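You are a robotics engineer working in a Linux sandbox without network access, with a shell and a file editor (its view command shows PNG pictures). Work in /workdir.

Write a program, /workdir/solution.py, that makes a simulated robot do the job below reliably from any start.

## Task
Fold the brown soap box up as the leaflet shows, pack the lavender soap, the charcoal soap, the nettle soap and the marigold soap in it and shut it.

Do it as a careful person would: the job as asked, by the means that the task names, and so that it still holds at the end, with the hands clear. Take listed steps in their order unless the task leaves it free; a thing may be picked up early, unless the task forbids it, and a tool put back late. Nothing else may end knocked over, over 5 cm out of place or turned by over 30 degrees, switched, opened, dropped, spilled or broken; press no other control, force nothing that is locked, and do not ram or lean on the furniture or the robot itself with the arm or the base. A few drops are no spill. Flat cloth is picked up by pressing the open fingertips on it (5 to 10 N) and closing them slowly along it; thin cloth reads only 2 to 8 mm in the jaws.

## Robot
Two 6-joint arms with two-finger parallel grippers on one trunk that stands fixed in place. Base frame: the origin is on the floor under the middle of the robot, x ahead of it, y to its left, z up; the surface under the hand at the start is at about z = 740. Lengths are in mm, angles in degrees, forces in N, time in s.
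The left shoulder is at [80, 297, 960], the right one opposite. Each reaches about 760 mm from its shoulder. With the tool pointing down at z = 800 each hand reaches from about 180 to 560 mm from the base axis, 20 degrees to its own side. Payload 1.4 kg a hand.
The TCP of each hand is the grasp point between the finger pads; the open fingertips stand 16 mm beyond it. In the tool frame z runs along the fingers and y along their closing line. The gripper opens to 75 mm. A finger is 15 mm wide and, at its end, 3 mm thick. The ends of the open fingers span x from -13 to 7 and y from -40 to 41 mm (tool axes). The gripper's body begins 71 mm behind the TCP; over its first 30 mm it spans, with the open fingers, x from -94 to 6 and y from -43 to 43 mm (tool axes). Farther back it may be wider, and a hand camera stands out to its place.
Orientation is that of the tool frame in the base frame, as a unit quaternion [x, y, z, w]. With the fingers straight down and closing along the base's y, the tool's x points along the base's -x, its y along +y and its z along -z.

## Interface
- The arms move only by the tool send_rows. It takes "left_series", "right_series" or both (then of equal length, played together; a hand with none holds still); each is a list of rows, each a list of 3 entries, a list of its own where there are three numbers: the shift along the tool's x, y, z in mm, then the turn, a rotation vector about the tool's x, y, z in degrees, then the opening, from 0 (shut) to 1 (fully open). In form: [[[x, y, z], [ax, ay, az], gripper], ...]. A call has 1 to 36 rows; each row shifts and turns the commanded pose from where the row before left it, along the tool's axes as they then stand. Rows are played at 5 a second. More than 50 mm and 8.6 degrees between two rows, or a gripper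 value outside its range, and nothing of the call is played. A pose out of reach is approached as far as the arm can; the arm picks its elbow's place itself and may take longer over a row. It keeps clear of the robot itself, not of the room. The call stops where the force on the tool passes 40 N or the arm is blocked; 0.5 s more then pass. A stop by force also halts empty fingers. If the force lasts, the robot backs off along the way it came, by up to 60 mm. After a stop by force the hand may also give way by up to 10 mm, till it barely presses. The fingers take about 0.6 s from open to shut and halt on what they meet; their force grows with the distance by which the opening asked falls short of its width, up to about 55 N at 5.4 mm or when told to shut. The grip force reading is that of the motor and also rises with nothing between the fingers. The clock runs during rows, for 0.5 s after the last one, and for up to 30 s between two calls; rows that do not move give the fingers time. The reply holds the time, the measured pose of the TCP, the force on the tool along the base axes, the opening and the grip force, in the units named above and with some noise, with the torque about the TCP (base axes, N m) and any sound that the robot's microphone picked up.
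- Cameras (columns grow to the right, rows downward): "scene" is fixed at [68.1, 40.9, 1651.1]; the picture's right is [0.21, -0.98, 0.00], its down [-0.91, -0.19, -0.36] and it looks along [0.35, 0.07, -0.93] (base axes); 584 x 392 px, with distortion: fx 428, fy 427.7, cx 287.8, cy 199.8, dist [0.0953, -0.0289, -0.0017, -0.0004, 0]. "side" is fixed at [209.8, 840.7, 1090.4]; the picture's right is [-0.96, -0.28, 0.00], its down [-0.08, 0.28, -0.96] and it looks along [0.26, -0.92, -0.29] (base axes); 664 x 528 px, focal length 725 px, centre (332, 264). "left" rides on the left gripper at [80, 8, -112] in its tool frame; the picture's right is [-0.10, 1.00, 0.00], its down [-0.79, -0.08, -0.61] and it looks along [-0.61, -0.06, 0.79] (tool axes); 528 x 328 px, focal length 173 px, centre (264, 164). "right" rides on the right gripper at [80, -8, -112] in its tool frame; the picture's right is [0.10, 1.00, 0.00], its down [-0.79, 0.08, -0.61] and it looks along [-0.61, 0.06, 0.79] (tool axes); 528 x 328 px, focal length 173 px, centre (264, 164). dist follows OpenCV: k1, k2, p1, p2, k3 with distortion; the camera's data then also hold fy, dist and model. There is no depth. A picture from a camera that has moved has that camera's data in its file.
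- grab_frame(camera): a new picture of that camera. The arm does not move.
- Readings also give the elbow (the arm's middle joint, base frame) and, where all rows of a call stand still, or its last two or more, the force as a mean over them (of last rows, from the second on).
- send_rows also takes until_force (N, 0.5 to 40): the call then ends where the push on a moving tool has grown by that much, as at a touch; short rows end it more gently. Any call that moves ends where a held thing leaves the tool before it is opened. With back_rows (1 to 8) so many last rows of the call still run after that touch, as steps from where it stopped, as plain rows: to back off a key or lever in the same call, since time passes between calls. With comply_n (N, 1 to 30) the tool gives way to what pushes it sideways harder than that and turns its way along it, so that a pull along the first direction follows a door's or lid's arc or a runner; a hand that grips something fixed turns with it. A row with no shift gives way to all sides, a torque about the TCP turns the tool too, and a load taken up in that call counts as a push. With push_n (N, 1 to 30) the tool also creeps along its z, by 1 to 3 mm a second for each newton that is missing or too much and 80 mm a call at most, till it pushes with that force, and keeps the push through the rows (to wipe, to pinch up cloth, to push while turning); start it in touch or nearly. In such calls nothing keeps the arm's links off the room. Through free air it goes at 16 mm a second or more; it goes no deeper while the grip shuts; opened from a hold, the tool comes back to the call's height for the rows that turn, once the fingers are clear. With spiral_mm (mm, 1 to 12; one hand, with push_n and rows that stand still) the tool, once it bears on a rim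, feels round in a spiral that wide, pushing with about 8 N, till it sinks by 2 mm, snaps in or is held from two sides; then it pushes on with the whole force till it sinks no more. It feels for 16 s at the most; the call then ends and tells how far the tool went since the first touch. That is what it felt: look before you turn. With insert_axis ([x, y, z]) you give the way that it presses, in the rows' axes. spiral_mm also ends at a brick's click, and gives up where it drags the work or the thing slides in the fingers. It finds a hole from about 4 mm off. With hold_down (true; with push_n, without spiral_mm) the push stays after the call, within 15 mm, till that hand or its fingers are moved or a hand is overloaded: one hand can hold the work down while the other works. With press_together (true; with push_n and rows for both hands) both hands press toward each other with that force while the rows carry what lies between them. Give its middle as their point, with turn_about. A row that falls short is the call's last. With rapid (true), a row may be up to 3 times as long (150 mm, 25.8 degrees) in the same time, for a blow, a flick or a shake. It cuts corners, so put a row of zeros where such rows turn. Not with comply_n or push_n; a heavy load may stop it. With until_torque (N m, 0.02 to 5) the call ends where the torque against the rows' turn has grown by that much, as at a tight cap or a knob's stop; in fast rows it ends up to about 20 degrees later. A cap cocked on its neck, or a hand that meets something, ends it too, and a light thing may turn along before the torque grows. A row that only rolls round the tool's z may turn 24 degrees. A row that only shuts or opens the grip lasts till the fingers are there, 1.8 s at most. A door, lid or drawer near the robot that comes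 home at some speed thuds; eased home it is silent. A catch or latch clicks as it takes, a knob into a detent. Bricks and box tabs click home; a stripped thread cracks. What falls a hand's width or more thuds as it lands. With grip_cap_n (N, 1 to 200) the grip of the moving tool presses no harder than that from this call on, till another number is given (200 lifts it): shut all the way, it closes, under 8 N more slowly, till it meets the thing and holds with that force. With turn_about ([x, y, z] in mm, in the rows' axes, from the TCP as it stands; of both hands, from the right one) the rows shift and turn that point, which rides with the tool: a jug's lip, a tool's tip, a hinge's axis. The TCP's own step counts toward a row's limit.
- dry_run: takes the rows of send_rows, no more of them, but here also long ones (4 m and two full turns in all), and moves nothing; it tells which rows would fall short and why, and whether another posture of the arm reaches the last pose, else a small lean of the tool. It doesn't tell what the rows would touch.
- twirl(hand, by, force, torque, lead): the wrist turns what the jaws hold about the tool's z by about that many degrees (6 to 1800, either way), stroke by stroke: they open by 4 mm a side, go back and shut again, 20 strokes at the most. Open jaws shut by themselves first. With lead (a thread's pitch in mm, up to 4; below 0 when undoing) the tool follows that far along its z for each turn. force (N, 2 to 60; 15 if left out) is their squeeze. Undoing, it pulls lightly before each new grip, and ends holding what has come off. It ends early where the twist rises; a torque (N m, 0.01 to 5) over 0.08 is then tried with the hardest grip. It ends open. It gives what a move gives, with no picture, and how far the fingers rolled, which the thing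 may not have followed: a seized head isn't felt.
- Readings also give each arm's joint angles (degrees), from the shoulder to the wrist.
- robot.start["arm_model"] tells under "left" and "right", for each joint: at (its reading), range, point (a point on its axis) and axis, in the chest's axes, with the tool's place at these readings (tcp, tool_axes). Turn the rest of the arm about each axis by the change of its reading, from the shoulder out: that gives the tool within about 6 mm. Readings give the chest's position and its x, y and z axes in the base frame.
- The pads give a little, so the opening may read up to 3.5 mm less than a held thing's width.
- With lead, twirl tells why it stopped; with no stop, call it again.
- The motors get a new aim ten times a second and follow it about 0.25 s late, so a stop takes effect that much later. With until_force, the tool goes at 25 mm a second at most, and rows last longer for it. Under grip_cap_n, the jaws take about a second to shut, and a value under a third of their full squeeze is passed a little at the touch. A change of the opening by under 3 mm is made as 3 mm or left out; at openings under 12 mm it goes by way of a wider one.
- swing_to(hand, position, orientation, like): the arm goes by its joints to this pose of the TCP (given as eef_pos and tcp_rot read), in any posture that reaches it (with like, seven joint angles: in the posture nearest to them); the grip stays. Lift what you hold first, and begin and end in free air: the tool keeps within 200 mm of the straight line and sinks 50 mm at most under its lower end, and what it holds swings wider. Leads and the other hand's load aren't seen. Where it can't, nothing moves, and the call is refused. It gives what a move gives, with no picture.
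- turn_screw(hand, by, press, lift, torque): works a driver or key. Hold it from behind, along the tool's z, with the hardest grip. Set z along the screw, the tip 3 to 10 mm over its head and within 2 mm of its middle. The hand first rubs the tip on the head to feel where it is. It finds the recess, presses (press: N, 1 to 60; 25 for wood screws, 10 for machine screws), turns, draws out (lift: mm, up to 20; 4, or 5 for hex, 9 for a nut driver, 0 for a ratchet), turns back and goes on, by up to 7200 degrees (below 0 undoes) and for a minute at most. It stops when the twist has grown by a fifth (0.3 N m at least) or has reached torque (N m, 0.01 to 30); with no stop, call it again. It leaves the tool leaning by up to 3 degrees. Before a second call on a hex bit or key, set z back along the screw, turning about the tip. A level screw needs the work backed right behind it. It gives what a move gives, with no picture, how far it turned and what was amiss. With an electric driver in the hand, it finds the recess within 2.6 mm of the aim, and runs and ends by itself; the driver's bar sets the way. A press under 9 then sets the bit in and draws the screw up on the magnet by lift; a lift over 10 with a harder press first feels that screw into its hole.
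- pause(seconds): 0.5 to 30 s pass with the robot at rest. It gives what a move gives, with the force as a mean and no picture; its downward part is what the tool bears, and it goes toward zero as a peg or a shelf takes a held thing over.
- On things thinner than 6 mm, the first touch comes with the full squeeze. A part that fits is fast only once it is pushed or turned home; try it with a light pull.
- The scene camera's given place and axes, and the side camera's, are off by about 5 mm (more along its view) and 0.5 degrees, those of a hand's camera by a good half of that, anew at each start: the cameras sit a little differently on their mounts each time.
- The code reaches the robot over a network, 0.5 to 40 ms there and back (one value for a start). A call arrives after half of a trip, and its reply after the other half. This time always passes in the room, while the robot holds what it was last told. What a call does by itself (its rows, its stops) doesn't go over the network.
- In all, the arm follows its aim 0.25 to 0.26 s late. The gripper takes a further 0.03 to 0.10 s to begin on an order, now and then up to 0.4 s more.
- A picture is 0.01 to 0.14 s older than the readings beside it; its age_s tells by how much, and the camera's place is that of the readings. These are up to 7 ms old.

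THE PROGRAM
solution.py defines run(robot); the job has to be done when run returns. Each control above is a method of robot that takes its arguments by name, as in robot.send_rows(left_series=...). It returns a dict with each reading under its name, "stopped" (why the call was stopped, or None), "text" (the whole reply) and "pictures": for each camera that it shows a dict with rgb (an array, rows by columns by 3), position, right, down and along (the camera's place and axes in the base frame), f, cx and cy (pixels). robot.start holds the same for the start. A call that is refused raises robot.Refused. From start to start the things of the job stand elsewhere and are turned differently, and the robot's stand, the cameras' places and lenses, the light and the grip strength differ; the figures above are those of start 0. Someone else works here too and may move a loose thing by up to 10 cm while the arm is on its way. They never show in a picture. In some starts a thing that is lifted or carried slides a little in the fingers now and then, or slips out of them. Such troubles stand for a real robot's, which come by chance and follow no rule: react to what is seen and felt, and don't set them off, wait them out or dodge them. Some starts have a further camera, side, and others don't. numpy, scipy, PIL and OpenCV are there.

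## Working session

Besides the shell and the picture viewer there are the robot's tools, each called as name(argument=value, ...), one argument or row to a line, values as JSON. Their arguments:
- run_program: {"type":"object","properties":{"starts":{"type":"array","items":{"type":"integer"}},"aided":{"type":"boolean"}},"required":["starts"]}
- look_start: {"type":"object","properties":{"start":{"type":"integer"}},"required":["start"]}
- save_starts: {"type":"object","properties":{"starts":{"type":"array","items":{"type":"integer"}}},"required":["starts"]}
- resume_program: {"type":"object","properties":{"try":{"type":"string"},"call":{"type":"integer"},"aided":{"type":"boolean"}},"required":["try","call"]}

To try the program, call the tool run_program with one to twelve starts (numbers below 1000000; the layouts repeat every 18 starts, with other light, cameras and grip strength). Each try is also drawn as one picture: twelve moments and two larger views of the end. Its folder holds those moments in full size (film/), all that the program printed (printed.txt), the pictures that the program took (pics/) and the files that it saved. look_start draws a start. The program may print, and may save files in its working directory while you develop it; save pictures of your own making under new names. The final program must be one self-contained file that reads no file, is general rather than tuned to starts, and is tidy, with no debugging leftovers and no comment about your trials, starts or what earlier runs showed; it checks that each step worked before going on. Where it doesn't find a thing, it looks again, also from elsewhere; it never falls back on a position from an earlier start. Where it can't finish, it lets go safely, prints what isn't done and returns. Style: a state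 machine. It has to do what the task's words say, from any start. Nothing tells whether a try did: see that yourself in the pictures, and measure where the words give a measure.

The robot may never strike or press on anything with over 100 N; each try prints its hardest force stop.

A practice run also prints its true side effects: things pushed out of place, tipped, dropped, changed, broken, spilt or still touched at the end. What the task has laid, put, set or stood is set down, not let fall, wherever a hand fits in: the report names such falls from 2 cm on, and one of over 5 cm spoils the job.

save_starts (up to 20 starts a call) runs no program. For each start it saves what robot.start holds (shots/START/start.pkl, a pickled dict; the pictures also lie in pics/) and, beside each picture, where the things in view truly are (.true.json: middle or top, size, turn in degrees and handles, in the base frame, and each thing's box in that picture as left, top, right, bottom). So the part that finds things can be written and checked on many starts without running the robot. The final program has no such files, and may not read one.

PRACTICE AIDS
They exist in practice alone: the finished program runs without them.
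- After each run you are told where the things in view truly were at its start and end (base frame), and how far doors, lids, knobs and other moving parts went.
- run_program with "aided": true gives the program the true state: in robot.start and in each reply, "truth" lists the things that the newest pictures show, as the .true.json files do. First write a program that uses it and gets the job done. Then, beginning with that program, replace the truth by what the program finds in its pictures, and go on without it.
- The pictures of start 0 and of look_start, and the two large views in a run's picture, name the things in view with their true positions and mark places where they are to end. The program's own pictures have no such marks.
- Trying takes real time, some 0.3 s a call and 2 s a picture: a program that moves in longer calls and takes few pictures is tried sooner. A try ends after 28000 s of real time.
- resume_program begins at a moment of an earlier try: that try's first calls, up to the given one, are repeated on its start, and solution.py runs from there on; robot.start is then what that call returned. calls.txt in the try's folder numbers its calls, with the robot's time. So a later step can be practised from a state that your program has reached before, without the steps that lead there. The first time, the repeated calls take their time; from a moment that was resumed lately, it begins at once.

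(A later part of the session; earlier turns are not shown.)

```bash
cd /workdir; cat src/e_rig.py src/f_setup.py
```

```text
# ---------------------------------------------------------------- the robot

class Rig:
    """Both arms, the cameras and what is known about the table."""

    def __init__(self, robot):
        self.robot = robot
        self.left, self.right = self.arms = [Arm(name, robot.start) for name in ("left", "right")]
        self.reply = robot.start
        self.clicks = 0
        self.laden = None  # the arm that holds a soap
        self.box = None
        self.unsure = {}  # the folds that have been worked on since the last look, with their ranges
        self.scene = None  # where the fixed camera truly is
        self.edge = None  # x of the table's near edge
        self.room = None  # the range of x that the flat blank may take up
        self.lane = None  # y of the line that the box is worked on
        self.soaps = {}

    def other(self, arm):
        return self.right if arm is self.left else self.left

    def nearer(self, y):
        return self.left if y > 0 else self.right

    def take(self, reply):
        self.reply = reply
        self.clicks += sum(line.count("click") for line in reply["text"].split("\n") if line.startswith("heard"))
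        for arm in self.arms:
            arm.read(reply)

    def send(self, series, options):
        """One call. Card that springs out of the fingers is no trouble: then it gives the row that it stopped in."""
        self.take(self.robot.send_rows(**{arm.name + "_series": rows for arm, rows in series.items()}, **options))
        stopped = self.reply["stopped"]
        if stopped and "left the tool" in stopped and not self.laden:
            for arm in self.arms:
                arm.sent = arm.motor_pose
            return int(re.search(r"\d+", stopped)[0])
        if stopped or "out of reach" in self.reply["text"]:
            raise Trouble(stopped or "a pose is out of reach")
        return 0

    def play(self, plans, again=3, **options):
        """Plays rows for one arm or both; it is trouble if they do not all run."""
        count = max(len(rows) for rows in plans.values())
        plans = {arm: rows + rows[-1:] * (count - len(rows)) for arm, rows in plans.items()}
        for first in range(0, count, 36):
            row = self.send({arm: arm.series(rows[first:first + 36]) for arm, rows in plans.items()}, options)
            if row and not again:
                raise Trouble("the card keeps slipping")
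            if row:
                left = {arm: plans[arm][first + row - 1:] if arm in plans else arm.rows([arm.aim]) for arm in self.arms}
                return self.play({arm: rows[:1] * 2 + rows for arm, rows in left.items()}, again - 1, **options)

    def move(self, arm, *way, step=20.0, turn=8.0, **options):
        self.play({arm: arm.rows(way, step, turn)}, **options)

    def together(self, way, step=20.0):
        """Moves both arms through the waypoints that way(arm) gives."""
        self.play({arm: arm.rows(way(arm), step) for arm in self.arms})

    def trace(self, ways, limit, step=15.0):
        """Goes through waypoints one call each, leaning on the soft joints by up to limit N."""
        for aims in zip(*ways.values()):
            self.play({arm: arm.rows([aim.trimmed(arm.corrected(limit))], step) for arm, aim in zip(ways, aims)})

    def settle(self, *arms, within=2.0):
        """Takes up what the arms fall short of their aims in free air."""
        for _ in range(3):
            ways = {arm: [arm.aim] for arm in arms if arm.miss() > within}
            if ways:
                self.trace(ways, 4.0)

    def grip(self, gap, *arms, **options):
        """Opens or shuts the fingers and waits for them."""
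        for arm in arms:
            arm.gap = gap
        if self.send(dict.fromkeys(arms, [[[0, 0, 0], [0, 0, 0], gap / OPENING]] * 2), options):
            self.play({arm: arm.rows([arm.aim]) * 3 for arm in self.arms})

    def pinch(self, *arms, **options):
        """Shuts the fingers on card."""
        self.grip(0, *arms, **options)
        if not all(0.7 < arm.width < 14 for arm in arms):
            raise Trouble("no card between the fingers")

    def swing(self, ways):
        self.play({arm: arm.swing_rows(way) for arm, way in ways.items()})

    def rest(self, seconds=0.5):
        self.take(self.robot.pause(seconds=seconds))

    def lift(self, *arms, height=130.0):
        """Eases off, rises straight up over the walls, and goes on up away from the other hand."""
        def way(arm):
            z = arm.aim.place[2] - TABLE
            rises = (0, 0), (0, 10), (0, max(20, 58 - z)), (35 * arm.side, max(30, height - z))
            return [arm.aim.shifted(vec(0, aside, rise)) for aside, rise in rises]

        self.play({arm: arm.rows(way(arm), 25) for arm in arms})

    def aside(self, arm):
        return Aim((290, 330 * arm.side, 915), orient(0, 10), OPENING)

    def park(self, *arms):
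        self.swing({arm: [self.aside(arm)] for arm in arms or self.arms})

    def nudge(self, steps, gaps, **options):
        """Shifts hands in the base frame from wherever their commands are, whatever comes of it."""
        series = {arm.name + "_series": [[(arm.motor_pose[1].T @ step).tolist(), [0, 0, 0], gaps[arm] / OPENING]
                                         for step in steps[arm]] for arm in steps}
        self.take(self.robot.send_rows(**series, **options))

    def let_go(self):
        """From wherever the hands are: opens them, gets them up and brings their commands back in step."""
        def height(arm):
            return arm.point(vec(0, 0, TIP))[2] - TABLE

        arm, self.laden = self.laden, None
        if arm and arm.width > 20:
            self.nudge({arm: [-5 * UP] * int(np.clip(height(arm) / 5 - 1, 1, 30))}, {arm: 0}, until_force=7)
        gaps = {arm: min(OPENING, arm.width + 14 * (arm.width > 0.7)) for arm in self.arms}
        self.nudge(dict.fromkeys(self.arms, [0 * UP] * 2), gaps, grip_cap_n=200)
        for attempt in range(10):
            low = sorted((arm for arm in self.arms if height(arm) < 120), key=height, reverse=True)
            if not low:
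                break
            movers = low[attempt // 3 % len(low):][:1] if attempt % 3 == 0 or attempt == 1 else self.arms
            gaps.update({arm: OPENING for arm in movers if attempt and gaps[arm] > 1})
            self.nudge({arm: [vec(0, arm.side * (2 if height(arm) < 48 else 12), 14 * (height(arm) < 170))] * 4
                        for arm in movers}, gaps)
        else:
            raise Trouble("a hand does not come free")
        for arm in sorted(self.arms, key=lambda arm: -arm.side * arm.pose[0][1]):
            aim = self.aside(arm)
            p, R = forward(arm.side, arm.command(aim))
            self.take(self.robot.swing_to(hand=arm.name, position=p.tolist(),
                                          orientation=Rotation.from_matrix(R).as_quat().tolist()))
            if self.reply["stopped"]:
                raise Trouble(self.reply["stopped"])
            arm.sent, arm.aim, arm.gap = (p, R), aim, gaps[arm]

    def picture(self, name):
        return self.robot.grab_frame(camera=name)["pictures"][name]

    def look(self, arm):
        picture = self.picture(arm.name)
        return View(picture, arm.camera(picture))

    def overview(self):
        return View(self.picture("scene"), self.scene)

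    def on_box(self, place, heading=0.0, pitch=0.0, roll=0.0, gap=None, point=(0, 0, TIP), force=(0, 0, 0)):
        """A waypoint given in the box frame."""
        box = self.box
        return Aim(box.at(place), orient(box.heading + heading, pitch, roll), gap, point, yaw(box.heading) @ force)

    def on_panel(self, name, folds, place, R, gap=None, force=(0, 0, 0)):
        """A waypoint given on a panel as it lies in the flat blank, with the box folded so."""
        turn, shift = self.box.frames(folds)[name]
        return Aim(turn @ place + shift, turn @ R, gap, force=yaw(self.box.heading) @ force)

    def fingertip(self, arm):
        """Where the middle between the fingertips is in the box frame."""
        return self.box.local(arm.point(vec(0, 0, TIP)))

    def lookout(self, arm):
        box = self.box
        place = np.clip(box.x, 320, 430), np.clip(box.y, -90, 90) + 125 * arm.side, TABLE + 140
        return Aim(place, orient(-85 * arm.side, 28), OPENING)

    def inspect(self):
        """Looks at the box from both sides and learns its place and folds anew."""
        for _ in range(2):
            before = self.box.pose
            self.swing({arm: [self.lookout(arm)] for arm in self.arms})
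            self.rest()
            views = [self.look(arm) for arm in self.arms]
            self.park()
            track(self.box, views + [self.overview()], self.unsure)
            if np.linalg.norm(self.box.pose - before) < 60:
                break
        self.unsure = {}


# ---------------------------------------------------------------- making ready

CELL = 5.0
XS, YS = np.arange(100, 800, CELL), np.arange(-520, 521, CELL)
SKEW = 11.5  # a blank that lies more askew is turned before it is folded


def survey(rig):
    """Finds the blank, and looks at it from several sides to learn the arms' errors."""
    rig.park()
    rig.scene = None
    scene = rig.overview()
    score, box = find_blank([scene])
    if score < 0.5:
        score, box = find_blank([scene] + [rig.look(arm) for arm in rig.arms])
    if score < 0.4:
        raise Trouble("the blank is not to be seen")
    rig.box = box
    middle = box.at([20, 0, 0])
    sightings = []
    for arm in rig.arms:
        aims = [Aim((np.clip(middle[0] + x, 340, 430), middle[1] * 0.7 + y * arm.side, TABLE + z),
                    orient(-heading * arm.side, pitch, -roll * arm.side), OPENING, (0, 0, 0))
                for x, y, z, heading, pitch, roll in ((0, 90, 170, 0, 15, 10), (30, 70, 110, 0, 20, 28),
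                                                      (0, 20, 110, 35, 5, -15), (-30, 110, 130, 50, 0, 0),
                                                      (-20, 60, 120, 90, 12, 0))]
        pictures = []
        for aim in aims + [rig.lookout(arm)]:
            rig.swing({arm: [aim]})
            rig.rest()
            pictures.append(rig.picture(arm.name))
        rig.park(arm)
        arm.eye_shift = find_eye_shift(arm, pictures)
        for picture in pictures:
            view = View(picture, arm.camera(picture))
            if place_camera(view, box, rough=True):
                sightings.append((arm, picture, (box.local(view.position), yaw(-box.heading) @ view.axes)))
    if min(sum(seer is arm for seer, _, _ in sightings) for arm in rig.arms) < 3:
        raise Trouble("the hand cameras did not make out the blank")
    if calibrate(rig.arms, box, sightings) > 2.5:
        raise Trouble("the pictures of the blank do not agree")
    scene = rig.overview()
    if place_camera(scene, box, rough=False):
        rig.scene = scene.position, scene.axes
    covered = np.maximum(bare_table(scene), scene.plan(scene.cardness(), XS, YS, TABLE) > 0.5)
    rig.edge = XS[np.flatnonzero((covered[:, abs(YS) < 280].mean(1) < 0.4) & (XS < box.x)).max(initial=0)]
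    near = max(SHELF, rig.edge - 40)
    rig.room = near, max(box.outline()[:, 0].max() - 3, near + 455)


def bare_table(view):
    bare = (abs(view.warm) < 0.14) & (abs(view.green) < 0.07) & (view.grey > 0.5)
    return view.plan(bare, XS, YS, TABLE) > 0.5


def stations(rig):
    """x of the box for its back ears, for its front, and for packing and shutting."""
    return min(360, rig.room[1] - BLANK[:, 0].max()), max(395, rig.edge + 178), max(350, rig.edge + 85)


def turning_route(rig, lane):
    """Poses that turn the flat blank lengthwise within the room that there is."""
    box, x, route = rig.box, rig.box.x, []
    for t in np.linspace(0, 1, int(abs(box.heading) / 5) + 2)[1:]:
        ahead = Box(0, 0, box.heading * (1 - t)).outline()[:, 0]
        x = max(min(x, rig.room[1] - ahead.max()), rig.room[0] - ahead.min())
        route.append(Box(x, box.y + (lane - box.y) * t, box.heading * (1 - t)))
    return route


def raster(polygons):
    image = np.zeros((len(XS), len(YS)), np.uint8)
    for polygon in polygons:
        cells = (polygon[:, 1::-1] - [YS[0], XS[0]]) / CELL
        cv2.fillPoly(image, [np.int32(cells * 16)], 1, shift=4)
    return image > 0


def needed_table(rig, lane):
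    """The part of the table that the box and the hands will sweep."""
    def patch(box, u0, u1, v):
        return box.at([(u0, -v, 0), (u0, v, 0), (u1, v, 0), (u1, -v, 0)])

    flat = [rig.box] + (turning_route(rig, lane) if abs(rig.box.heading) > SKEW else [])
    start, places = flat[-1], [Box(x, lane, 0) for x in stations(rig)]
    way = [Box(*(start.pose + (places[0].pose - start.pose) * t)) for t in np.linspace(0, 1, 6)]
    return raster([patch(box, -168, 290, 138) for box in flat[1:]] + [patch(start, -55, 65, 172)]
                  + [patch(box, -168, 290, 128) for box in way + places]
                  + [patch(box, -130, 125, 145) for box in places] + [patch(places[2], 130, 280, 175)])


def in_the_way(rig, lane):
    needed = needed_table(rig, lane)
    return [soap for soap in rig.soaps.values() if (needed & raster([soap.outline()])).any()]


def choose_lane(rig):
    return min(np.arange(-70, 71, 10.0), key=lambda y: abs(y) / 45 + len(in_the_way(rig, y)) + abs(y - rig.box.y) / 300)


def free_spots(rig, soap):
    """Places on the soap's side of the lane to set it down lengthwise, the handiest first."""
    def roomy(taken, length, width):
        return cv2.dilate(np.uint8(taken), np.ones((int(length / CELL) | 1, int(width / CELL) | 1), np.uint8)) == 0

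    own = ~roomy(raster([soap.outline()]), 40, 40)
    others = raster([other.outline() for other in rig.soaps.values() if other.name != soap.name])
    clutter = cv2.medianBlur(np.uint8(~bare_table(rig.overview())), 3) > 0
    free = roomy(clutter & ~own | others, 100, 100) & roomy(needed_table(rig, rig.lane), 86, 64)
    spots = [(XS[i], YS[j]) for i, j in np.argwhere(free)
             if 250 < XS[i] < rig.room[1] - 30 and (YS[j] - rig.lane) * (soap.y - rig.lane) > 0]
    return sorted(spots, key=lambda p: np.hypot(p[0] - soap.x, p[1] - soap.y) + abs(p[0] - 390) / 2)


def turn_blank(rig):
    """Drags the flat blank round by up to 30 degrees under a fingertip of each hand."""
    box, route = rig.box, turning_route(rig, rig.lane)[:6]
    spots = np.array([(u, v * side, CARD) for u, v in ((-139, 65), (-92, 110), (92, 110), (190, 101), (266, 55))
                      for side in (1, -1)])
    places = route[len(route) // 2].at(spots)
    spots = {arm: spots[np.argmax(np.minimum(arm.side * places[:, 1], 200) - 0.7 * abs(places[:, 0] - 400))]
             for arm in rig.arms}

    def aim(arm, pose, height=0, force=(0, 0, 0)):
        return Aim(pose.at(spots[arm]) + height * UP, orient(-45 * arm.side, 12), 0, force=force)

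    def dragging(arm, start, end):
        way = end.at(spots[arm]) - start.at(spots[arm])
        return aim(arm, end, 0, 4 * way / max(np.linalg.norm(way), 5) - 7 * UP)

    rig.swing({arm: [aim(arm, box, 60)] for arm in rig.arms})
    rig.together(lambda arm: [aim(arm, box, 12)])
    rig.settle(*rig.arms)
    rig.together(lambda arm: [aim(arm, box, 0, -7 * UP)], 8)
    rig.trace({arm: [dragging(arm, *step) for step in zip([box] + route, route)] for arm in rig.arms}, 4)
    rig.together(lambda arm: [aim(arm, route[-1], 0, -7 * UP)])
    box.x, box.y, box.heading = route[-1].pose
    rig.lift(*rig.arms)


def shift_box(rig, x):
    """Takes the box by a side wall and slides it to its lane, square to the robot."""
    box = rig.box
    arm = rig.nearer(box.y + rig.lane)

    def aim(gap, rise=0):
        return rig.on_box((0, arm.side * SIDE_V, (30 if "front" in box.fixed else 16) + rise), gap=gap)

    rig.swing({arm: [aim(40, 55)]})
    rig.move(arm, aim(40))
    rig.settle(arm)
    rig.pinch(arm)
    box.x, box.y, box.heading = x, rig.lane, 0.0
    rig.move(arm, aim(0), step=15, turn=4)
    rig.settle(arm, within=1.5)
    rig.grip(26, arm)
    rig.lift(arm)
```

```bash
cd /workdir; cat src/g_fold.py
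```

```text
# ---------------------------------------------------------------- folding the tray

def hold(rig, arm, u, v, force, lean=33.0, sideways=(0, 0)):
    """Holds the base down under shut fingers, the hand leaning out of the other one's way."""
    def aim(z, push=(0, 0, 0)):
        return rig.on_box((u, v, z), 0, 3, -arm.side * lean, 0, force=push)

    while u < 45 and not arm.clear(arm.command(aim(3, (*sideways, -force)))):
        u += 5
    if rig.fingertip(arm)[2] < 20:
        rig.move(arm, arm.aim.shifted(0 * UP), arm.aim.shifted(12 * UP), aim(15))
    else:
        rig.swing({arm: [aim(75)]})
    rig.move(arm, aim(3), aim(3, (*sideways, -force)), step=15)


def at_side(rig, arm, angle, radius, roll, gap=30, force=0, push=0, z=0):
    """The outer fingertip under a side wall that is folded so far, bearing across it and pushing toward its crease."""
    s = arm.side
    along, across = vec(0, s * cos(angle), sin(angle)), vec(0, -s * sin(angle), cos(angle))
    return rig.on_box(vec(-8, s * SIDE_V, z) + radius * along, 0, 0, -roll * s, gap, (0, s * gap / 2, TIP),
                      force * across - push * along)


def side_polar(rig, arm):
    """The angle and the distance at which the outer fingertip stands from the side's crease."""
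    _, v, z = rig.box.local(arm.point(arm.aim.point))
    return bearing(arm.side * v - SIDE_V, z), np.hypot(arm.side * v - SIDE_V, z)


def pry_side(rig, arm):
    """Presses a pad on the flat side's cut edge and takes it up; the crease keeps a little of that."""
    def aim(angle, off=0, force=0, push=0, z=0):
        return at_side(rig, arm, angle, WALL + off, 8, 46, force, push, z)

    rig.swing({arm: [aim(0, 10, z=70)]})
    rig.move(arm, aim(0, 10, z=15), aim(0, 8, -3), step=12)
    rig.move(arm, aim(0, 0, -3, 15), step=14)
    rig.move(arm, aim(2, 0, 2, 16), aim(18, 0, 8, 15), aim(32, 0, 9, 12), step=10)
    rig.move(arm, aim(28), aim(20, 14), step=15)


def break_side(rig, arm):
    """Gets a fingertip under the raised edge and lifts, ever harder, until the crease gives."""
    rig.move(arm, at_side(rig, arm, 20, 56, 40), at_side(rig, arm, 0, 50, 40, force=-2, z=1),
             at_side(rig, arm, 0, 31, 40, force=-1, push=3, z=1), step=12)
    force, (angle, radius) = 7, side_polar(rig, arm)
    for _ in range(10):
        rig.move(arm, at_side(rig, arm, angle + 8, min(radius, 38) - 2, 40, 30, force, 0.3 * force), step=14)
        before, (angle, radius) = angle, side_polar(rig, arm)
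        if angle > 50 or radius > 44:
            break
        force = min(force + 1.5 * (angle - before < 6), 14)
    rig.move(arm, at_side(rig, arm, angle - 6, 39, 40), at_side(rig, arm, 16, 44, 40), step=15)


def raise_side(rig, arm):
    """Folds a side wall up and presses it well over, so that it springs back to upright."""
    s, name, holder = arm.side, arm.name + " side", rig.other(arm)
    rig.unsure = {name: (-5, 125), arm.name + " front ear": (-70, 20), arm.name + " back ear": (-70, 20)}

    def aim(angle, force=0, radius=29):
        return at_side(rig, arm, angle, radius, np.interp(angle, (20, 60, 100), (40, 25, 10)), 30, force,
                       0.2 * force * (angle < 130), 3)

    if rig.box.folds[name] < 18:
        hold(rig, holder, -8, -10 * s, 25, 35, (0, 6 * s))
        pry_side(rig, arm)
        rig.move(holder, holder.aim.shifted(0 * UP, force=-25 * UP))
        break_side(rig, arm)
    else:
        rig.swing({arm: [aim(0, 0, 54).shifted(70 * UP, 30)]})
    hold(rig, holder, -8, -30 * s, 20, 35)
    rig.move(arm, aim(6, 0, 48), aim(0, 0, 25), aim(30, 4, 24), step=10)
    force, (angle, radius) = 4, side_polar(rig, arm)
    for _ in range(14):
        rig.move(arm, aim(angle + 17, force, 24), step=14)
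        before, (angle, radius) = angle, side_polar(rig, arm)
        if angle > 122 or radius > 42:
            break
        force = min(force + 1.5 * (angle - before < 8), 12)
    if angle > 122 and radius < 38:
        rig.trace({arm: [aim(135, 7), aim(145, 12), aim(155, 18), aim(165, 24), aim(170, 27)]}, 4)
        rig.move(arm, aim(150, 3), aim(125, 0, 32), aim(100, 0, 33), aim(62, 0, 38), step=15)
    rig.box.folds.update({name: 88, arm.name + " front ear": -35, arm.name + " back ear": -35})
    rig.lift(arm, holder)


def twist_ear(rig, arm, end, fold, least, most):
    """Pinches an ear (end is 1 at the back and -1 at the front) and turns it in about its crease."""
    s = arm.side

    def aim(angle, gap, z=16):
        heading = max(angle, least) if end > 0 else 180 - max(angle, least)
        return rig.on_box((end * (EAR_U + 35 * cos(angle)), s * (SIDE_V - 35 * sin(angle)), z), -s * heading, gap=gap)

    start, first = max(fold, fold / 2), max(fold, least)
    rig.swing({arm: [aim(start, 60 if fold < 30 else 36, 75)]})
    rig.move(arm, aim(start, None))
    rig.settle(arm)
    rig.move(arm, aim(max(start, 0), 30), aim(first, 0))
    rig.pinch(arm)
    rig.move(arm, *[aim(angle, 0) for angle in np.linspace(first, most, 9)[1:]], step=40)
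    rest = 0.535 * most
    rig.move(arm, *[aim(angle, 0) for angle in np.linspace(most, rest, 4)[1:]],
             aim(rest, 18), aim(rest, 18), aim(rest, 18, 70))


def squeeze_ear(rig, arm):
    """Runs the open fingers along the side wall, which lays the back ear against it, and squeezes both."""
    def aim(u, inner, outer, z=18):
        return rig.on_box((EAR_U + u, arm.side * (SIDE_V - (inner + outer) / 2), z), gap=inner - outer)

    rig.swing({arm: [aim(42, 22, -22, 70)]})
    rig.move(arm, aim(42, 22, -22))
    rig.move(arm, aim(10, 24, -20), aim(-6, 24, -16), aim(-18, 20, -8), aim(-26, 14, -3), step=8)
    rig.move(arm, aim(-26, 1.5, 1.5))
    rig.pinch(arm)
    rig.move(arm, aim(-26, 14, -2), aim(-18, 22, -4), aim(-6, 24, -10), aim(10, 24, -18), aim(16, 24, -20),
             aim(16, 24, -20, 70), step=12)


def fold_ear(rig, arm, end):
    name, holder = arm.name + (" back ear" if end > 0 else " front ear"), rig.other(arm)
    fold = rig.box.folds[name]
    rig.unsure = {name: (-60, 130), arm.name + " side": (60, 110)}
    hold(rig, holder, 0, 38 * holder.side, 15)
    if end < 0:
        twist_ear(rig, arm, end, fold, 25, 162)
    else:
        if fold < 50:
            twist_ear(rig, arm, end, fold, 0, 120)
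        squeeze_ear(rig, arm)
    rig.box.folds[name] = 88
    rig.lift(arm, holder)


def tip_tray(rig):
    """Holds the back wall down and tips the tray up by a side wall; after that the lid stands off the table."""
    arm = rig.nearer(rig.box.y)
    s, holder = arm.side, rig.other(arm)
    rig.unsure = {"back": (0, 45), "lid": (-10, 30), arm.name + " side": (60, 110)}

    def aim(tilt, gap=None, z=18, pull=0):
        place = vec(END_U, 0, 0) + rot([0, tilt, 0]) @ vec(-68, s * SIDE_V, z)
        return rig.on_box(place, 0, 23 - tilt, 0, gap, force=pull * vec(sin(tilt), 0, cos(tilt)))

    def on_back(z, force=0):
        return rig.on_box((96, -8 * s, z), 85 * s, 32, 0, 0, force=(0, 0, -force))

    rig.swing({holder: [on_back(75)], arm: [aim(0, 40, 75)]})
    rig.play({holder: holder.rows([on_back(12)]), arm: arm.rows([aim(0)])})
    rig.settle(*rig.arms)
    rig.move(holder, on_back(3), on_back(3, 27), step=15)
    rig.pinch(arm)
    rig.trace({arm: [aim(tilt, pull=4) for tilt in (12, 24, 33, 39)]}, 4)
    rig.move(arm, aim(28), aim(14))
    rig.move(holder, on_back(3), on_back(16))
    rig.move(arm, aim(0))
    rig.grip(26, arm)
    rig.box.folds["back"] = 12
    rig.lift(arm, holder)


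def raise_back(rig):
    """Gets a fingertip under a wing and stands the lid up; it springs about half way back."""
    arm = rig.nearer(rig.box.y)
    s, holder, rise = arm.side, rig.other(arm), lid_rise(rig.box)
    rig.unsure = {"back": (5, 70), "lid": (-10, 40), arm.name + " wing": (-10, 30)}

    def aim(angle, v, force=0):
        along, across = vec(cos(angle), 0, sin(angle)), vec(-sin(angle), 0, cos(angle))
        return rig.on_box(vec(END_U, s * v, 0) + 112 * along - 6 * across, 0, 5, -42 * s, 0, force=force * across)

    def on_base(z, force=0):
        return rig.on_box((10, 0, z), 85 * s, 28, 0, 0, force=(0, 0, -force))

    low = max(4.5, rise - 12)
    rig.swing({holder: [on_base(75)], arm: [aim(low, 150).shifted(60 * UP, 0)]})
    rig.play({holder: holder.rows([on_base(3), on_base(3, 22)], 15), arm: arm.rows([aim(low, 150)], 15)})
    rig.settle(arm)
    rig.move(arm, aim(low, 100), aim(low + 20, 92, 1), *[aim(angle, 92, 2.5) for angle in (45, 60, 75, 90, 102)],
             step=15)
    rig.move(arm, aim(75, 92), aim(50, 92), aim(35, 95), aim(35, 150))
    rig.box.folds["back"] = 39
    rig.lift(arm, holder)


def front_hands(rig, force):
    """Has the farther hand hold the base down, and gives the nearer one for the work on the front."""
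    arm = rig.nearer(rig.box.y)
    rig.unsure = {"front": (-5, 100), "top": (-10, 110), "inner": (-10, 130)}
    hold(rig, rig.other(arm), 15, -37 * arm.side, force, 32, (-force / 5, 0))
    return arm


def front_folds(box):
    """The front wall's angle, and how far the inner wall is bent against it."""
    return box.folds["front"], box.folds["top"] + box.folds["inner"]


def front_is_locked(box):
    front, bend = front_folds(box)
    return front > 80 and bend > 160


def pry_front(rig):
    """Takes the three front panels up by their cut edge, in two goes; the weakest of their creases gives."""
    arm = front_hands(rig, 26)
    s = arm.side

    def aim(angle, off=0, push=0, rise=0, z=0):
        along, across = vec(-cos(angle), 0, sin(angle)), vec(sin(angle), 0, cos(angle))
        return rig.on_box(vec(-END_U, 25 * s, z) + (83.4 + off) * along, -90 * s, 3, 5 * s * max(0, 1 - angle / 45),
                          OPENING, (0, -s * OPENING / 2, TIP), rise * across - push * along)

    rig.swing({arm: [aim(0, 8, z=90)]})
    rig.move(arm, aim(0, 8, z=15), aim(0, 5, rise=-3), step=12)
    rig.move(arm, aim(0, 0, 11, -4), step=12)
    rig.move(arm, aim(2, 0, 11, 1), aim(12, 0, 11, 2), aim(24, -1, 11, 2), aim(34, -3, 11, 2), aim(46, -7, 11, 2),
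             step=12)
    rig.move(arm, aim(32, -2, 6), aim(20, 0, 2), aim(12, 12), aim(0, 10, z=4), step=15)
    rig.move(arm, aim(0, 0, 2, 0, 2), aim(12, 0, 4, 0, -12), aim(30, 0, 5, 2, -15), aim(55, 0, 4, 3, -20),
             aim(70, 0, 2, 3, -22), aim(80, 0, 0, 3, -22), step=12)
    rig.move(arm, aim(55, 0, z=-16), aim(40, 14, z=-12))
    rig.box.folds.update({"front": 22, "top": 35})
    rig.lift(arm, rig.other(arm))


def roll_front(rig):
    """Stands the front wall on the ears, rolls the inner wall over them and presses its tabs home."""
    arm = front_hands(rig, 14)
    s, (front, bend) = arm.side, front_folds(rig.box)

    def along(angle):
        return vec(-cos(angle), 0, sin(angle))

    def pushing(wall, top, gap, ahead=0, down=0, radius=np.interp(bend, (42, 65), (29, 12)), off=0):
        """The far fingertip on the inner wall, so far from the front wall's crest."""
        angle = wall + max(top, bend)
        place = WALL * along(wall) + radius * along(angle) + (CARD / 2 + off) * along(angle - 90)
        return rig.on_box(place + (-END_U, 40 * s, CARD / 2), -90 * s, 8, 14 * s, gap, (0, s * (gap / 2 + 1), TIP),
                          (ahead, 0, -down))

    def astride(u, z, gap, down=0, inward=0, lean=0):
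        """The near pad at u outside the wall, the far finger on the inner wall."""
        return rig.on_box((u, 40 * s, z), -90 * s, 8, -lean * s, gap, (0, -s * gap / 2, TIP), (inward, 0, -down))

    start = pushing(front, bend, 0, off=10 + 22 * max(0, cos(front + bend)))
    rig.swing({arm: [start.shifted(60 * UP, 0)]})
    rig.move(arm, start, pushing(front + 5, bend + 8, 0, 1), step=15)
    rig.trace({arm: [pushing(max(45, front + 10), 52, 0, 2.5), pushing(65, 58, 46, 2.5, 1), pushing(80, 64, 46, 2.5, 2.5),
                     pushing(88, 72, 46, 2, 4), pushing(89, 86, 46, 1.5, 6, 30)]}, 5)
    force, z = 9, rig.fingertip(arm)[2]
    for _ in range(10):
        gap, lean = np.interp(z, (27, 31, 34, 39), (24, 30, 32, 40)), np.interp(z, (28, 36), (0, -13))
        rig.move(arm, astride(np.interp(z, (34, 39), (-77, -84)), z - 4 + lean / 3, gap, force, 1, lean), step=40)
        before, z = z, rig.fingertip(arm)[2]
        if z < 24:
            break
        force = min(force + 3 * (before - z < 3), 25)
    else:
        raise Trouble("the inner wall does not go down")
    rig.move(arm, astride(-81, 26, 24, 5, lean=18), step=40)
    rig.move(arm, astride(-76, 24, 0, 2, lean=18), astride(-74, 24, 0, 2, lean=18), step=40)
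    rig.move(arm, astride(-71, 23, 0, 2, lean=4))
    rig.pinch(arm, grip_cap_n=14)
    for force in (12, 20, 28):
        rig.move(arm, astride(-71, 20, 0, force, lean=4), step=40)
    rig.move(arm, astride(-71, 18, 0), astride(-84, 18, 30), astride(-84, 18, 30), astride(-84, 80, 30), step=15,
             grip_cap_n=200)
    rig.box.folds.update({"front": 89, "top": 82, "inner": 98})
    rig.lift(arm, rig.other(arm))


def seat_front(rig):
    """Presses the top of the front wall down over each tab."""
    arm = rig.nearer(rig.box.y)

    def aim(v, z, force=0):
        return rig.on_box((3.4 - END_U, v * arm.side, z), gap=0, force=(0, 0, -force))

    rig.swing({arm: [aim(45, 80)]})
    for v in (45, -45):
        rig.move(arm, aim(v, 54))
        rig.settle(arm, within=1.5)
        rig.move(arm, aim(v, 42, 4), aim(v, 41, 20), aim(v, 41, 20), aim(v, 42), aim(v, 54), step=10)
    rig.lift(arm)
```

```bash
cd /workdir; cat src/h_soap.py src/i_shut.py
```

```text
# ---------------------------------------------------------------- carrying the soaps

SLOTS = [(36, 43), (36, -43), (-24, 43), (-24, -43)]  # u and v; the soaps lie crosswise
GRASP, CARRY = 11.0, 54.0  # the fingertips over a held soap's underside, and that over the table on its way


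def grasp(soap, turn, pitch, height=0.0, gap=None, force=(0, 0, 0)):
    return Aim((soap.x, soap.y, TABLE + soap.floor + GRASP + height), orient(soap.heading + turn, pitch), gap,
               force=force)


def handy(arm, soap, turn, pitch):
    """Whether the hand gets round the soap so, clear of the joints' stops and of the robot's own front."""
    for height in (0, CARRY):
        aim = grasp(soap, turn, pitch, height)
        q = arm.joints(aim.tcp, aim.R)
        if slack(q) < 7.5 or q[2] < ELBOW_BEND + 1 or not arm.clear(q):
            return False
    return True


def plan_carry(rig, soap, goals, turns):
    """The handiest arm, goal, turns of the hand against the soap at both ends, and pitch; or None."""
    plans = []
    for arm in rig.arms:
        far = np.hypot(*(vec(soap.x, soap.y) - shoulder(arm.side)[:2])) / 10
        for turn, awkward in turns:
            for pitch in range(0, 43, 6):
                if handy(arm, soap, turn, pitch):
                    ends = ((rank, goal, turn + flip) for rank, goal in enumerate(goals) for flip in (0, 180))
                    rank, goal, last = next((end for end in ends if handy(arm, *end[1:], pitch)), (0, None, 0))
                    if goal:
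                        plans.append((far + awkward + pitch + 7 * rank, (arm, goal, turn, last, pitch)))
    return min(plans, key=lambda plan: plan[0])[1] if plans else None


def pick_soap(rig, arm, soap, turn, pitch):
    """Looks at the soap from just above and takes it; gives up if it no longer lies where it was seen."""
    rig.swing({arm: [grasp(soap, turn, pitch, 75, OPENING)]})
    rig.rest()
    seen = fit_soap(rig, rig.look(arm), soap)
    if not seen or np.hypot(seen.x - soap.x, seen.y - soap.y) > 22 or abs(wrap(seen.heading - soap.heading)) > 14:
        rig.park(arm)
        return False
    soap.x, soap.y, soap.heading = seen.x, seen.y, seen.heading
    width = SOAP[0] if abs(sin(turn)) > 0.7 else SOAP[1] / abs(cos(turn))
    rig.move(arm, grasp(soap, turn, pitch, 28, min(OPENING, width + (10 if soap.floor else 17))))
    rig.settle(arm, within=1.2)
    rig.trace({arm: [grasp(soap, turn, pitch, 12), grasp(soap, turn, pitch)]}, 4)
    if arm.point(vec(0, 0, TIP))[2] > arm.aim.place[2] + 7:
        raise Trouble("a finger landed on the %s soap" % soap.name)
    rig.grip(0, arm, grip_cap_n=25)
    if abs(arm.width - width) > 9:
        raise Trouble("the %s soap is not in the fingers" % soap.name)
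    rig.laden = arm
    rig.move(arm, grasp(soap, turn, pitch, CARRY, 0))
    return True


def bring_soap(rig, arm, start, goal, turn, pitch):
    """Carries the held soap round the lid and lowers it; tells whether it came down all the way."""
    box, way = rig.box, [grasp(goal, turn, pitch, CARRY)]
    (u0, v0, _), (u1, v1, _) = (box.local((soap.x, soap.y, 0)) for soap in (start, goal))
    if max(u0, u1) > 60 and min(abs(v0), abs(v1)) < 100:
        beside = box.at((min(u0, u1), 185 * np.sign(max(v0, v1, key=abs)), GRASP + CARRY))
        way.insert(0, Aim(beside, arm.aim.toward(way[0], 0.6).R))
    rig.move(arm, *way, step=25)
    rig.settle(arm, within=1.2)
    rig.trace({arm: [grasp(goal, turn, pitch, 30), grasp(goal, turn, pitch, 14),
                     grasp(goal, turn, pitch, force=-2 * UP)]}, 3)
    return arm.point(vec(0, 0, TIP))[2] < arm.aim.place[2] + 9


def carry_soap(rig, soap, plan):
    arm, goal, turn, last, pitch = plan
    if not pick_soap(rig, arm, soap, turn, pitch):
        return
    if not bring_soap(rig, arm, soap, goal, last, pitch):
        rig.move(arm, grasp(goal, last, pitch, CARRY))
        bring_soap(rig, arm, goal, soap, turn, pitch)
        goal = soap
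    rig.laden = None
    rig.grip(min(OPENING, arm.width + 9), arm, grip_cap_n=200)
    rig.soaps[soap.name] = goal
    rig.lift(arm, height=110)
    rig.park(arm)


def put_aside(rig, soap):
    """Takes a soap in whatever way it can be had and sets it down lengthwise on a free, handy spot."""
    goals = [Soap(soap.name, x, y, 0.0) for x, y in free_spots(rig, soap)[:200:5]]
    turns = [(turn + flip, awkward) for flip in (0, 180)
             for turn, awkward in ((0, 0), (15, 20), (-15, 20), (90, 28), (28, 40), (-28, 40))]
    plan = plan_carry(rig, soap, goals, turns)
    if not plan:
        raise Trouble("the %s soap cannot be reached" % soap.name)
    carry_soap(rig, soap, plan)


def slot(rig, name, u, v):
    return Soap(name, *rig.box.at((u, v, 0))[:2], rig.box.heading + 90, CARD)


def is_packed(rig, soap):
    """Whether the soap lies flat in a slot, clear of the wings and the flap that are to come down."""
    corners = rig.box.local(soap.outline())
    return (corners[:, 0].min() > -59 and abs(corners[:, 1]).max() < 83.5
            and any((abs(corners.mean(0)[:2] - place) < (8, 9)).all() for place in SLOTS)
            and abs(wrap(soap.heading - rig.box.heading - 90, 180)) < 12)


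def pack_soap(rig, soap):
    """Puts the soap in a free slot, or first somewhere handier."""
    others = raster([other.outline() for other in rig.soaps.values() if other is not soap])
    slots = [slot(rig, soap.name, *place) for place in SLOTS]
    free = [goal for goal in slots if not (others & raster([goal.outline(-4)])).any()]
    side = np.sign(rig.box.local((soap.x, soap.y, 0))[1])
    free.sort(key=lambda goal: np.sign(rig.box.local((goal.x, goal.y, 0))[1]) != side)
    plan = plan_carry(rig, soap, free, [(0, 0), (180, 0)])
    if plan:
        carry_soap(rig, soap, plan)
    else:
        put_aside(rig, soap)


# ---------------------------------------------------------------- shutting the lid

def from_side(side, slant):
    """The tool's rotation, on the flat blank, that pinches a panel of the lid from beside it."""
    return rot([0, 90, 0]) @ orient(-90 * side, slant)


def scoop(rig, arm, rise, radius, v, behind=-2, slant=60):
    """The open fingers astride the lid's side edge, the lid standing at rise degrees."""
    R = yaw(rig.box.heading) @ rot([0, np.interp(rise, (60, 88), (14, 0)), 0]) @ orient(-90 * arm.side, slant)
    return Aim(rig.box.at((END_U + radius * cos(rise) - behind, arm.side * v, radius * sin(rise))), R, OPENING)


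def fold_flap(rig):
    """One hand holds the front wall; the other stands the lid up and turns the tuck flap over."""
    arm = rig.nearer(rig.box.y)
    s, holder, R = arm.side, rig.other(arm), from_side(arm.side, 60)
    rig.unsure = {"back": (10, 95), "lid": (-10, 70), "flap": (-10, 110)}

    def on_wall(z, gap=None, force=0):
        return rig.on_box((3.4 - END_U, -60 * s, z), 90 * s, 20, 0, gap, force=(0, 0, -force))

    def aim(back, lid, flap, gap=None, out=0):
        return rig.on_panel("flap", {"back": back, "lid": lid, "flap": flap},
                            vec(FLAP_U + 11, 42 * s, CARD / 2) - out * R[:, 2], R, gap)

    rig.swing({holder: [on_wall(80, 30)]})
    rig.move(holder, on_wall(24))
    rig.settle(holder)
    rig.pinch(holder)
    rig.move(holder, on_wall(24, 0, 10))
    rise = lid_rise(rig.box) + 4
    rig.swing({arm: [scoop(rig, arm, rise, 110, 170).shifted(50 * UP, OPENING)]})
    rig.move(arm, *[scoop(rig, arm, *way) for way in ((rise, 110, 160), (rise, 110, 101), (65, 115, 98, 15),
                                                     (88, 135, 90, 32), (88, 185, 70, 32), (88, 188, 42, 32))])
    rig.settle(arm)
    rig.move(arm, aim(80, 8, 0, 8).trimmed(arm.aim.trim), step=8)
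    rig.pinch(arm)
    for way in ((65, 10, 35), (50, 10, 75), (38, 8, 110), (32, 8, 124)):
        rig.move(arm, aim(*way))
    rig.move(arm, aim(36, 7, 90), aim(40, 6, 62))
    rig.grip(24, arm)
    rig.move(arm, aim(40, 6, 62, 24, 110))
    rig.move(holder, on_wall(24))
    rig.grip(30, holder)
    rig.box.folds.update({"back": 40, "lid": 4, "flap": 60})
    rig.lift(arm, holder)


def fold_wing(rig, arm):
    """One hand bears on a soap; the other pinches a wing, creases the lid by it if need be, and turns it in."""
    s, holder, name, R = arm.side, rig.other(arm), arm.name + " wing", from_side(arm.side, 68)
    rise, lid = lid_rise(rig.box) + 4, rig.box.folds["lid"] + 2
    rig.unsure = {"back": (10, 95), "lid": (-10, 70), "flap": (20, 100), name: (-10, 110)}

    def on_soap(z, force=0):
        return rig.on_box((-24, -48 * s, z), 30 * s, 26, 31 * s, 0, force=(0, 0, -force))

    def aim(back, lid, wing=0, gap=None, out=0, force=0):
        return rig.on_panel(name, {"back": back, "lid": lid, name: wing}, vec(182, 93 * s, CARD / 2) - out * R[:, 2], R,
                            gap, force * vec(sin(back), 0, -cos(back)))

    rig.swing({holder: [on_soap(90)], arm: [scoop(rig, arm, rise, 108, 170).shifted(40 * UP, OPENING)]})
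    rig.move(holder, on_soap(29), on_soap(27, 20), step=15)
    rig.move(arm, *[scoop(rig, arm, *way) for way in ((rise, 108, 160), (rise, 108, 101), (70, 108, 96, 30, 68))])
    rig.settle(arm)
    rig.move(arm, aim(74 - lid, lid, 0, 8).trimmed(arm.aim.trim), step=8)
    rig.settle(arm)
    rig.pinch(arm)
    if lid < 17:
        for back, lid, force in ((70, 22, 3), (56, 38, 4), (50, 46, 3), (48, 26, 0)):
            rig.move(arm, aim(back, lid, force=force))
    for angles in ((20, 40, 60), (80, 100, 115, 128), (100, 80, 62)):
        rig.move(arm, *[aim(74 - lid, lid, wing) for wing in angles])
    rig.move(arm, aim(42, lid, 62))
    rig.grip(20, arm)
    rig.move(arm, aim(42, lid, 62, 20, 60))
    rig.box.folds.update({"back": 42, "lid": lid, name: 60})
    rig.lift(holder)
    rig.park()


def lower_lid(rig):
    """Two fingertips squeeze the wings in and carry the lid down by them, to between the side walls."""
    folds = dict(rig.box.folds)
    back, lid = folds["back"], folds["lid"]
    rig.unsure = {"back": (20, 95), "lid": (0, 95), "flap": (0, 100), "left wing": (20, 110), "right wing": (20, 110)}

    def aim(arm, back, lid, wing=None, squeeze=0, off=0, lead=0):
        s, name = arm.side, arm.name + " wing"
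        place = rig.on_panel(name, {"back": back, "lid": lid, name: wing or folds[name]}, vec(203, 108 * s, -3 - off),
                             np.eye(3)).place
        force = -lead * sin(back + lid), -s * squeeze, lead * cos(back + lid)
        return rig.on_box(rig.box.local(place), 0, 20, -28 * s, 0, force=force)

    rig.swing({arm: [aim(arm, back, lid, off=15).shifted(vec(0, 30 * arm.side, 20), 0)] for arm in rig.arms})
    rig.together(lambda arm: [aim(arm, back, lid, off=6)], 15)
    rig.settle(*rig.arms)
    ways = [(back + 2, lid + 1, 75, 2), (back + 4, lid + 2, 90, 4), (55, 30, 98, 5), (68, 40, 98, 5, 0, 0.5),
            (81, 50, 98, 5, 0, 0.7), (90, 58, 98, 5, 0, 1), (90, 66, 96, 5, 0, 1)]
    rig.trace({arm: [aim(arm, *way) for way in ways] for arm in rig.arms}, 3)
    rig.together(lambda arm: [aim(arm, 90, 66, 96), aim(arm, 90, 66, 90, off=12), aim(arm, 90, 66, 90, off=25)], 15)
    rig.box.folds.update({"back": 87, "lid": 71, "left wing": 87, "right wing": 87})
    rig.lift(*rig.arms)


def lid_slope(box):
    return 180 - box.folds["back"] - box.folds["lid"]


def flap_edge(box):
    """u and z of the tuck flap's free edge."""
    turn, shift = box.frames()["flap"]
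    return box.local(turn @ vec(BLANK[:, 0].max(), 0, CARD / 2) + shift)[::2]


def tuck_flap(rig):
    """One fingertip takes the flap's edge in past the front wall and down, while the other presses the lid after it."""
    arm = rig.nearer(rig.box.y)
    s, holder, slope, (edge, height) = arm.side, rig.other(arm), lid_slope(rig.box), flap_edge(rig.box)
    rig.unsure = {"back": (70, 95), "lid": (50, 100), "flap": (-20, 110)}

    def on_lid(slope, force=0, up=0):
        return rig.on_box((END_U + 1 - 42 * cos(slope), -28 * s, 43.5 + 42 * sin(slope) + up), 0, 8, 25 * s, 0,
                          force=(-0.35 * min(force, 9), 0, -force))

    def aim(u, z, push=0, down=0):
        return rig.on_box((u, 20 * s, z), -90 * s, 24, np.interp(u, (-96, -72), (14, 25)) * s, 0, force=(push, 0, -down))

    rig.swing({holder: [on_lid(slope, up=50)]})
    rig.move(holder, on_lid(slope, up=9))
    rig.swing({arm: [aim(edge - 13, height + 45)]})
    rig.move(arm, aim(edge - 13, height - 8), step=15)
    rig.settle(arm, holder, within=1.5)
    rig.trace({arm: [aim(edge + 2, height - 8, 1)]}, 2)
    z = max(height - 10, 52)
    rig.trace({arm: [aim(-76, z, 1.5)]}, 2)
    rig.move(holder, on_lid(slope, 7), step=8)
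    rig.trace({arm: [aim(-66, max(z - 3, 52), 2.5), aim(-56, max(z - 6, 52), 3), aim(-54, max(z - 12, 52), 3)]}, 2.5)
    for slope, force, z in ((15, 9, 45), (12, 10, 38), (9, 11, 35), (7, 13, 35)):
        rig.play({holder: holder.rows([on_lid(slope, force)]), arm: arm.rows([aim(-55, z, 3, 1.5)], 8)})
    rig.move(holder, on_lid(6, 10))
    rig.move(arm, aim(-59, 38), aim(-68, 53), aim(-88, 72), step=15)
    rig.move(holder, on_lid(0, 8))
    rig.box.folds.update({"back": 89, "lid": 90, "flap": 90})
    rig.lift(arm, holder)


def press_lid(rig):
    """Presses the lid's front down level with the walls."""
    arm = rig.nearer(rig.box.y)
    rig.unsure = {"lid": (60, 100)}

    def aim(z, force=0):
        return rig.on_box((-45, 0, z), -45 * arm.side, 10, 0, 0, force=(0, 0, -force))

    rig.swing({arm: [aim(110)]})
    rig.move(arm, aim(70))
    rig.settle(arm)
    for force in (0, 2, 4, 6, 9):
        rig.move(arm, aim(44, force), step=8)
        if rig.fingertip(arm)[2] < 45:
            break
    rig.lift(arm)
```

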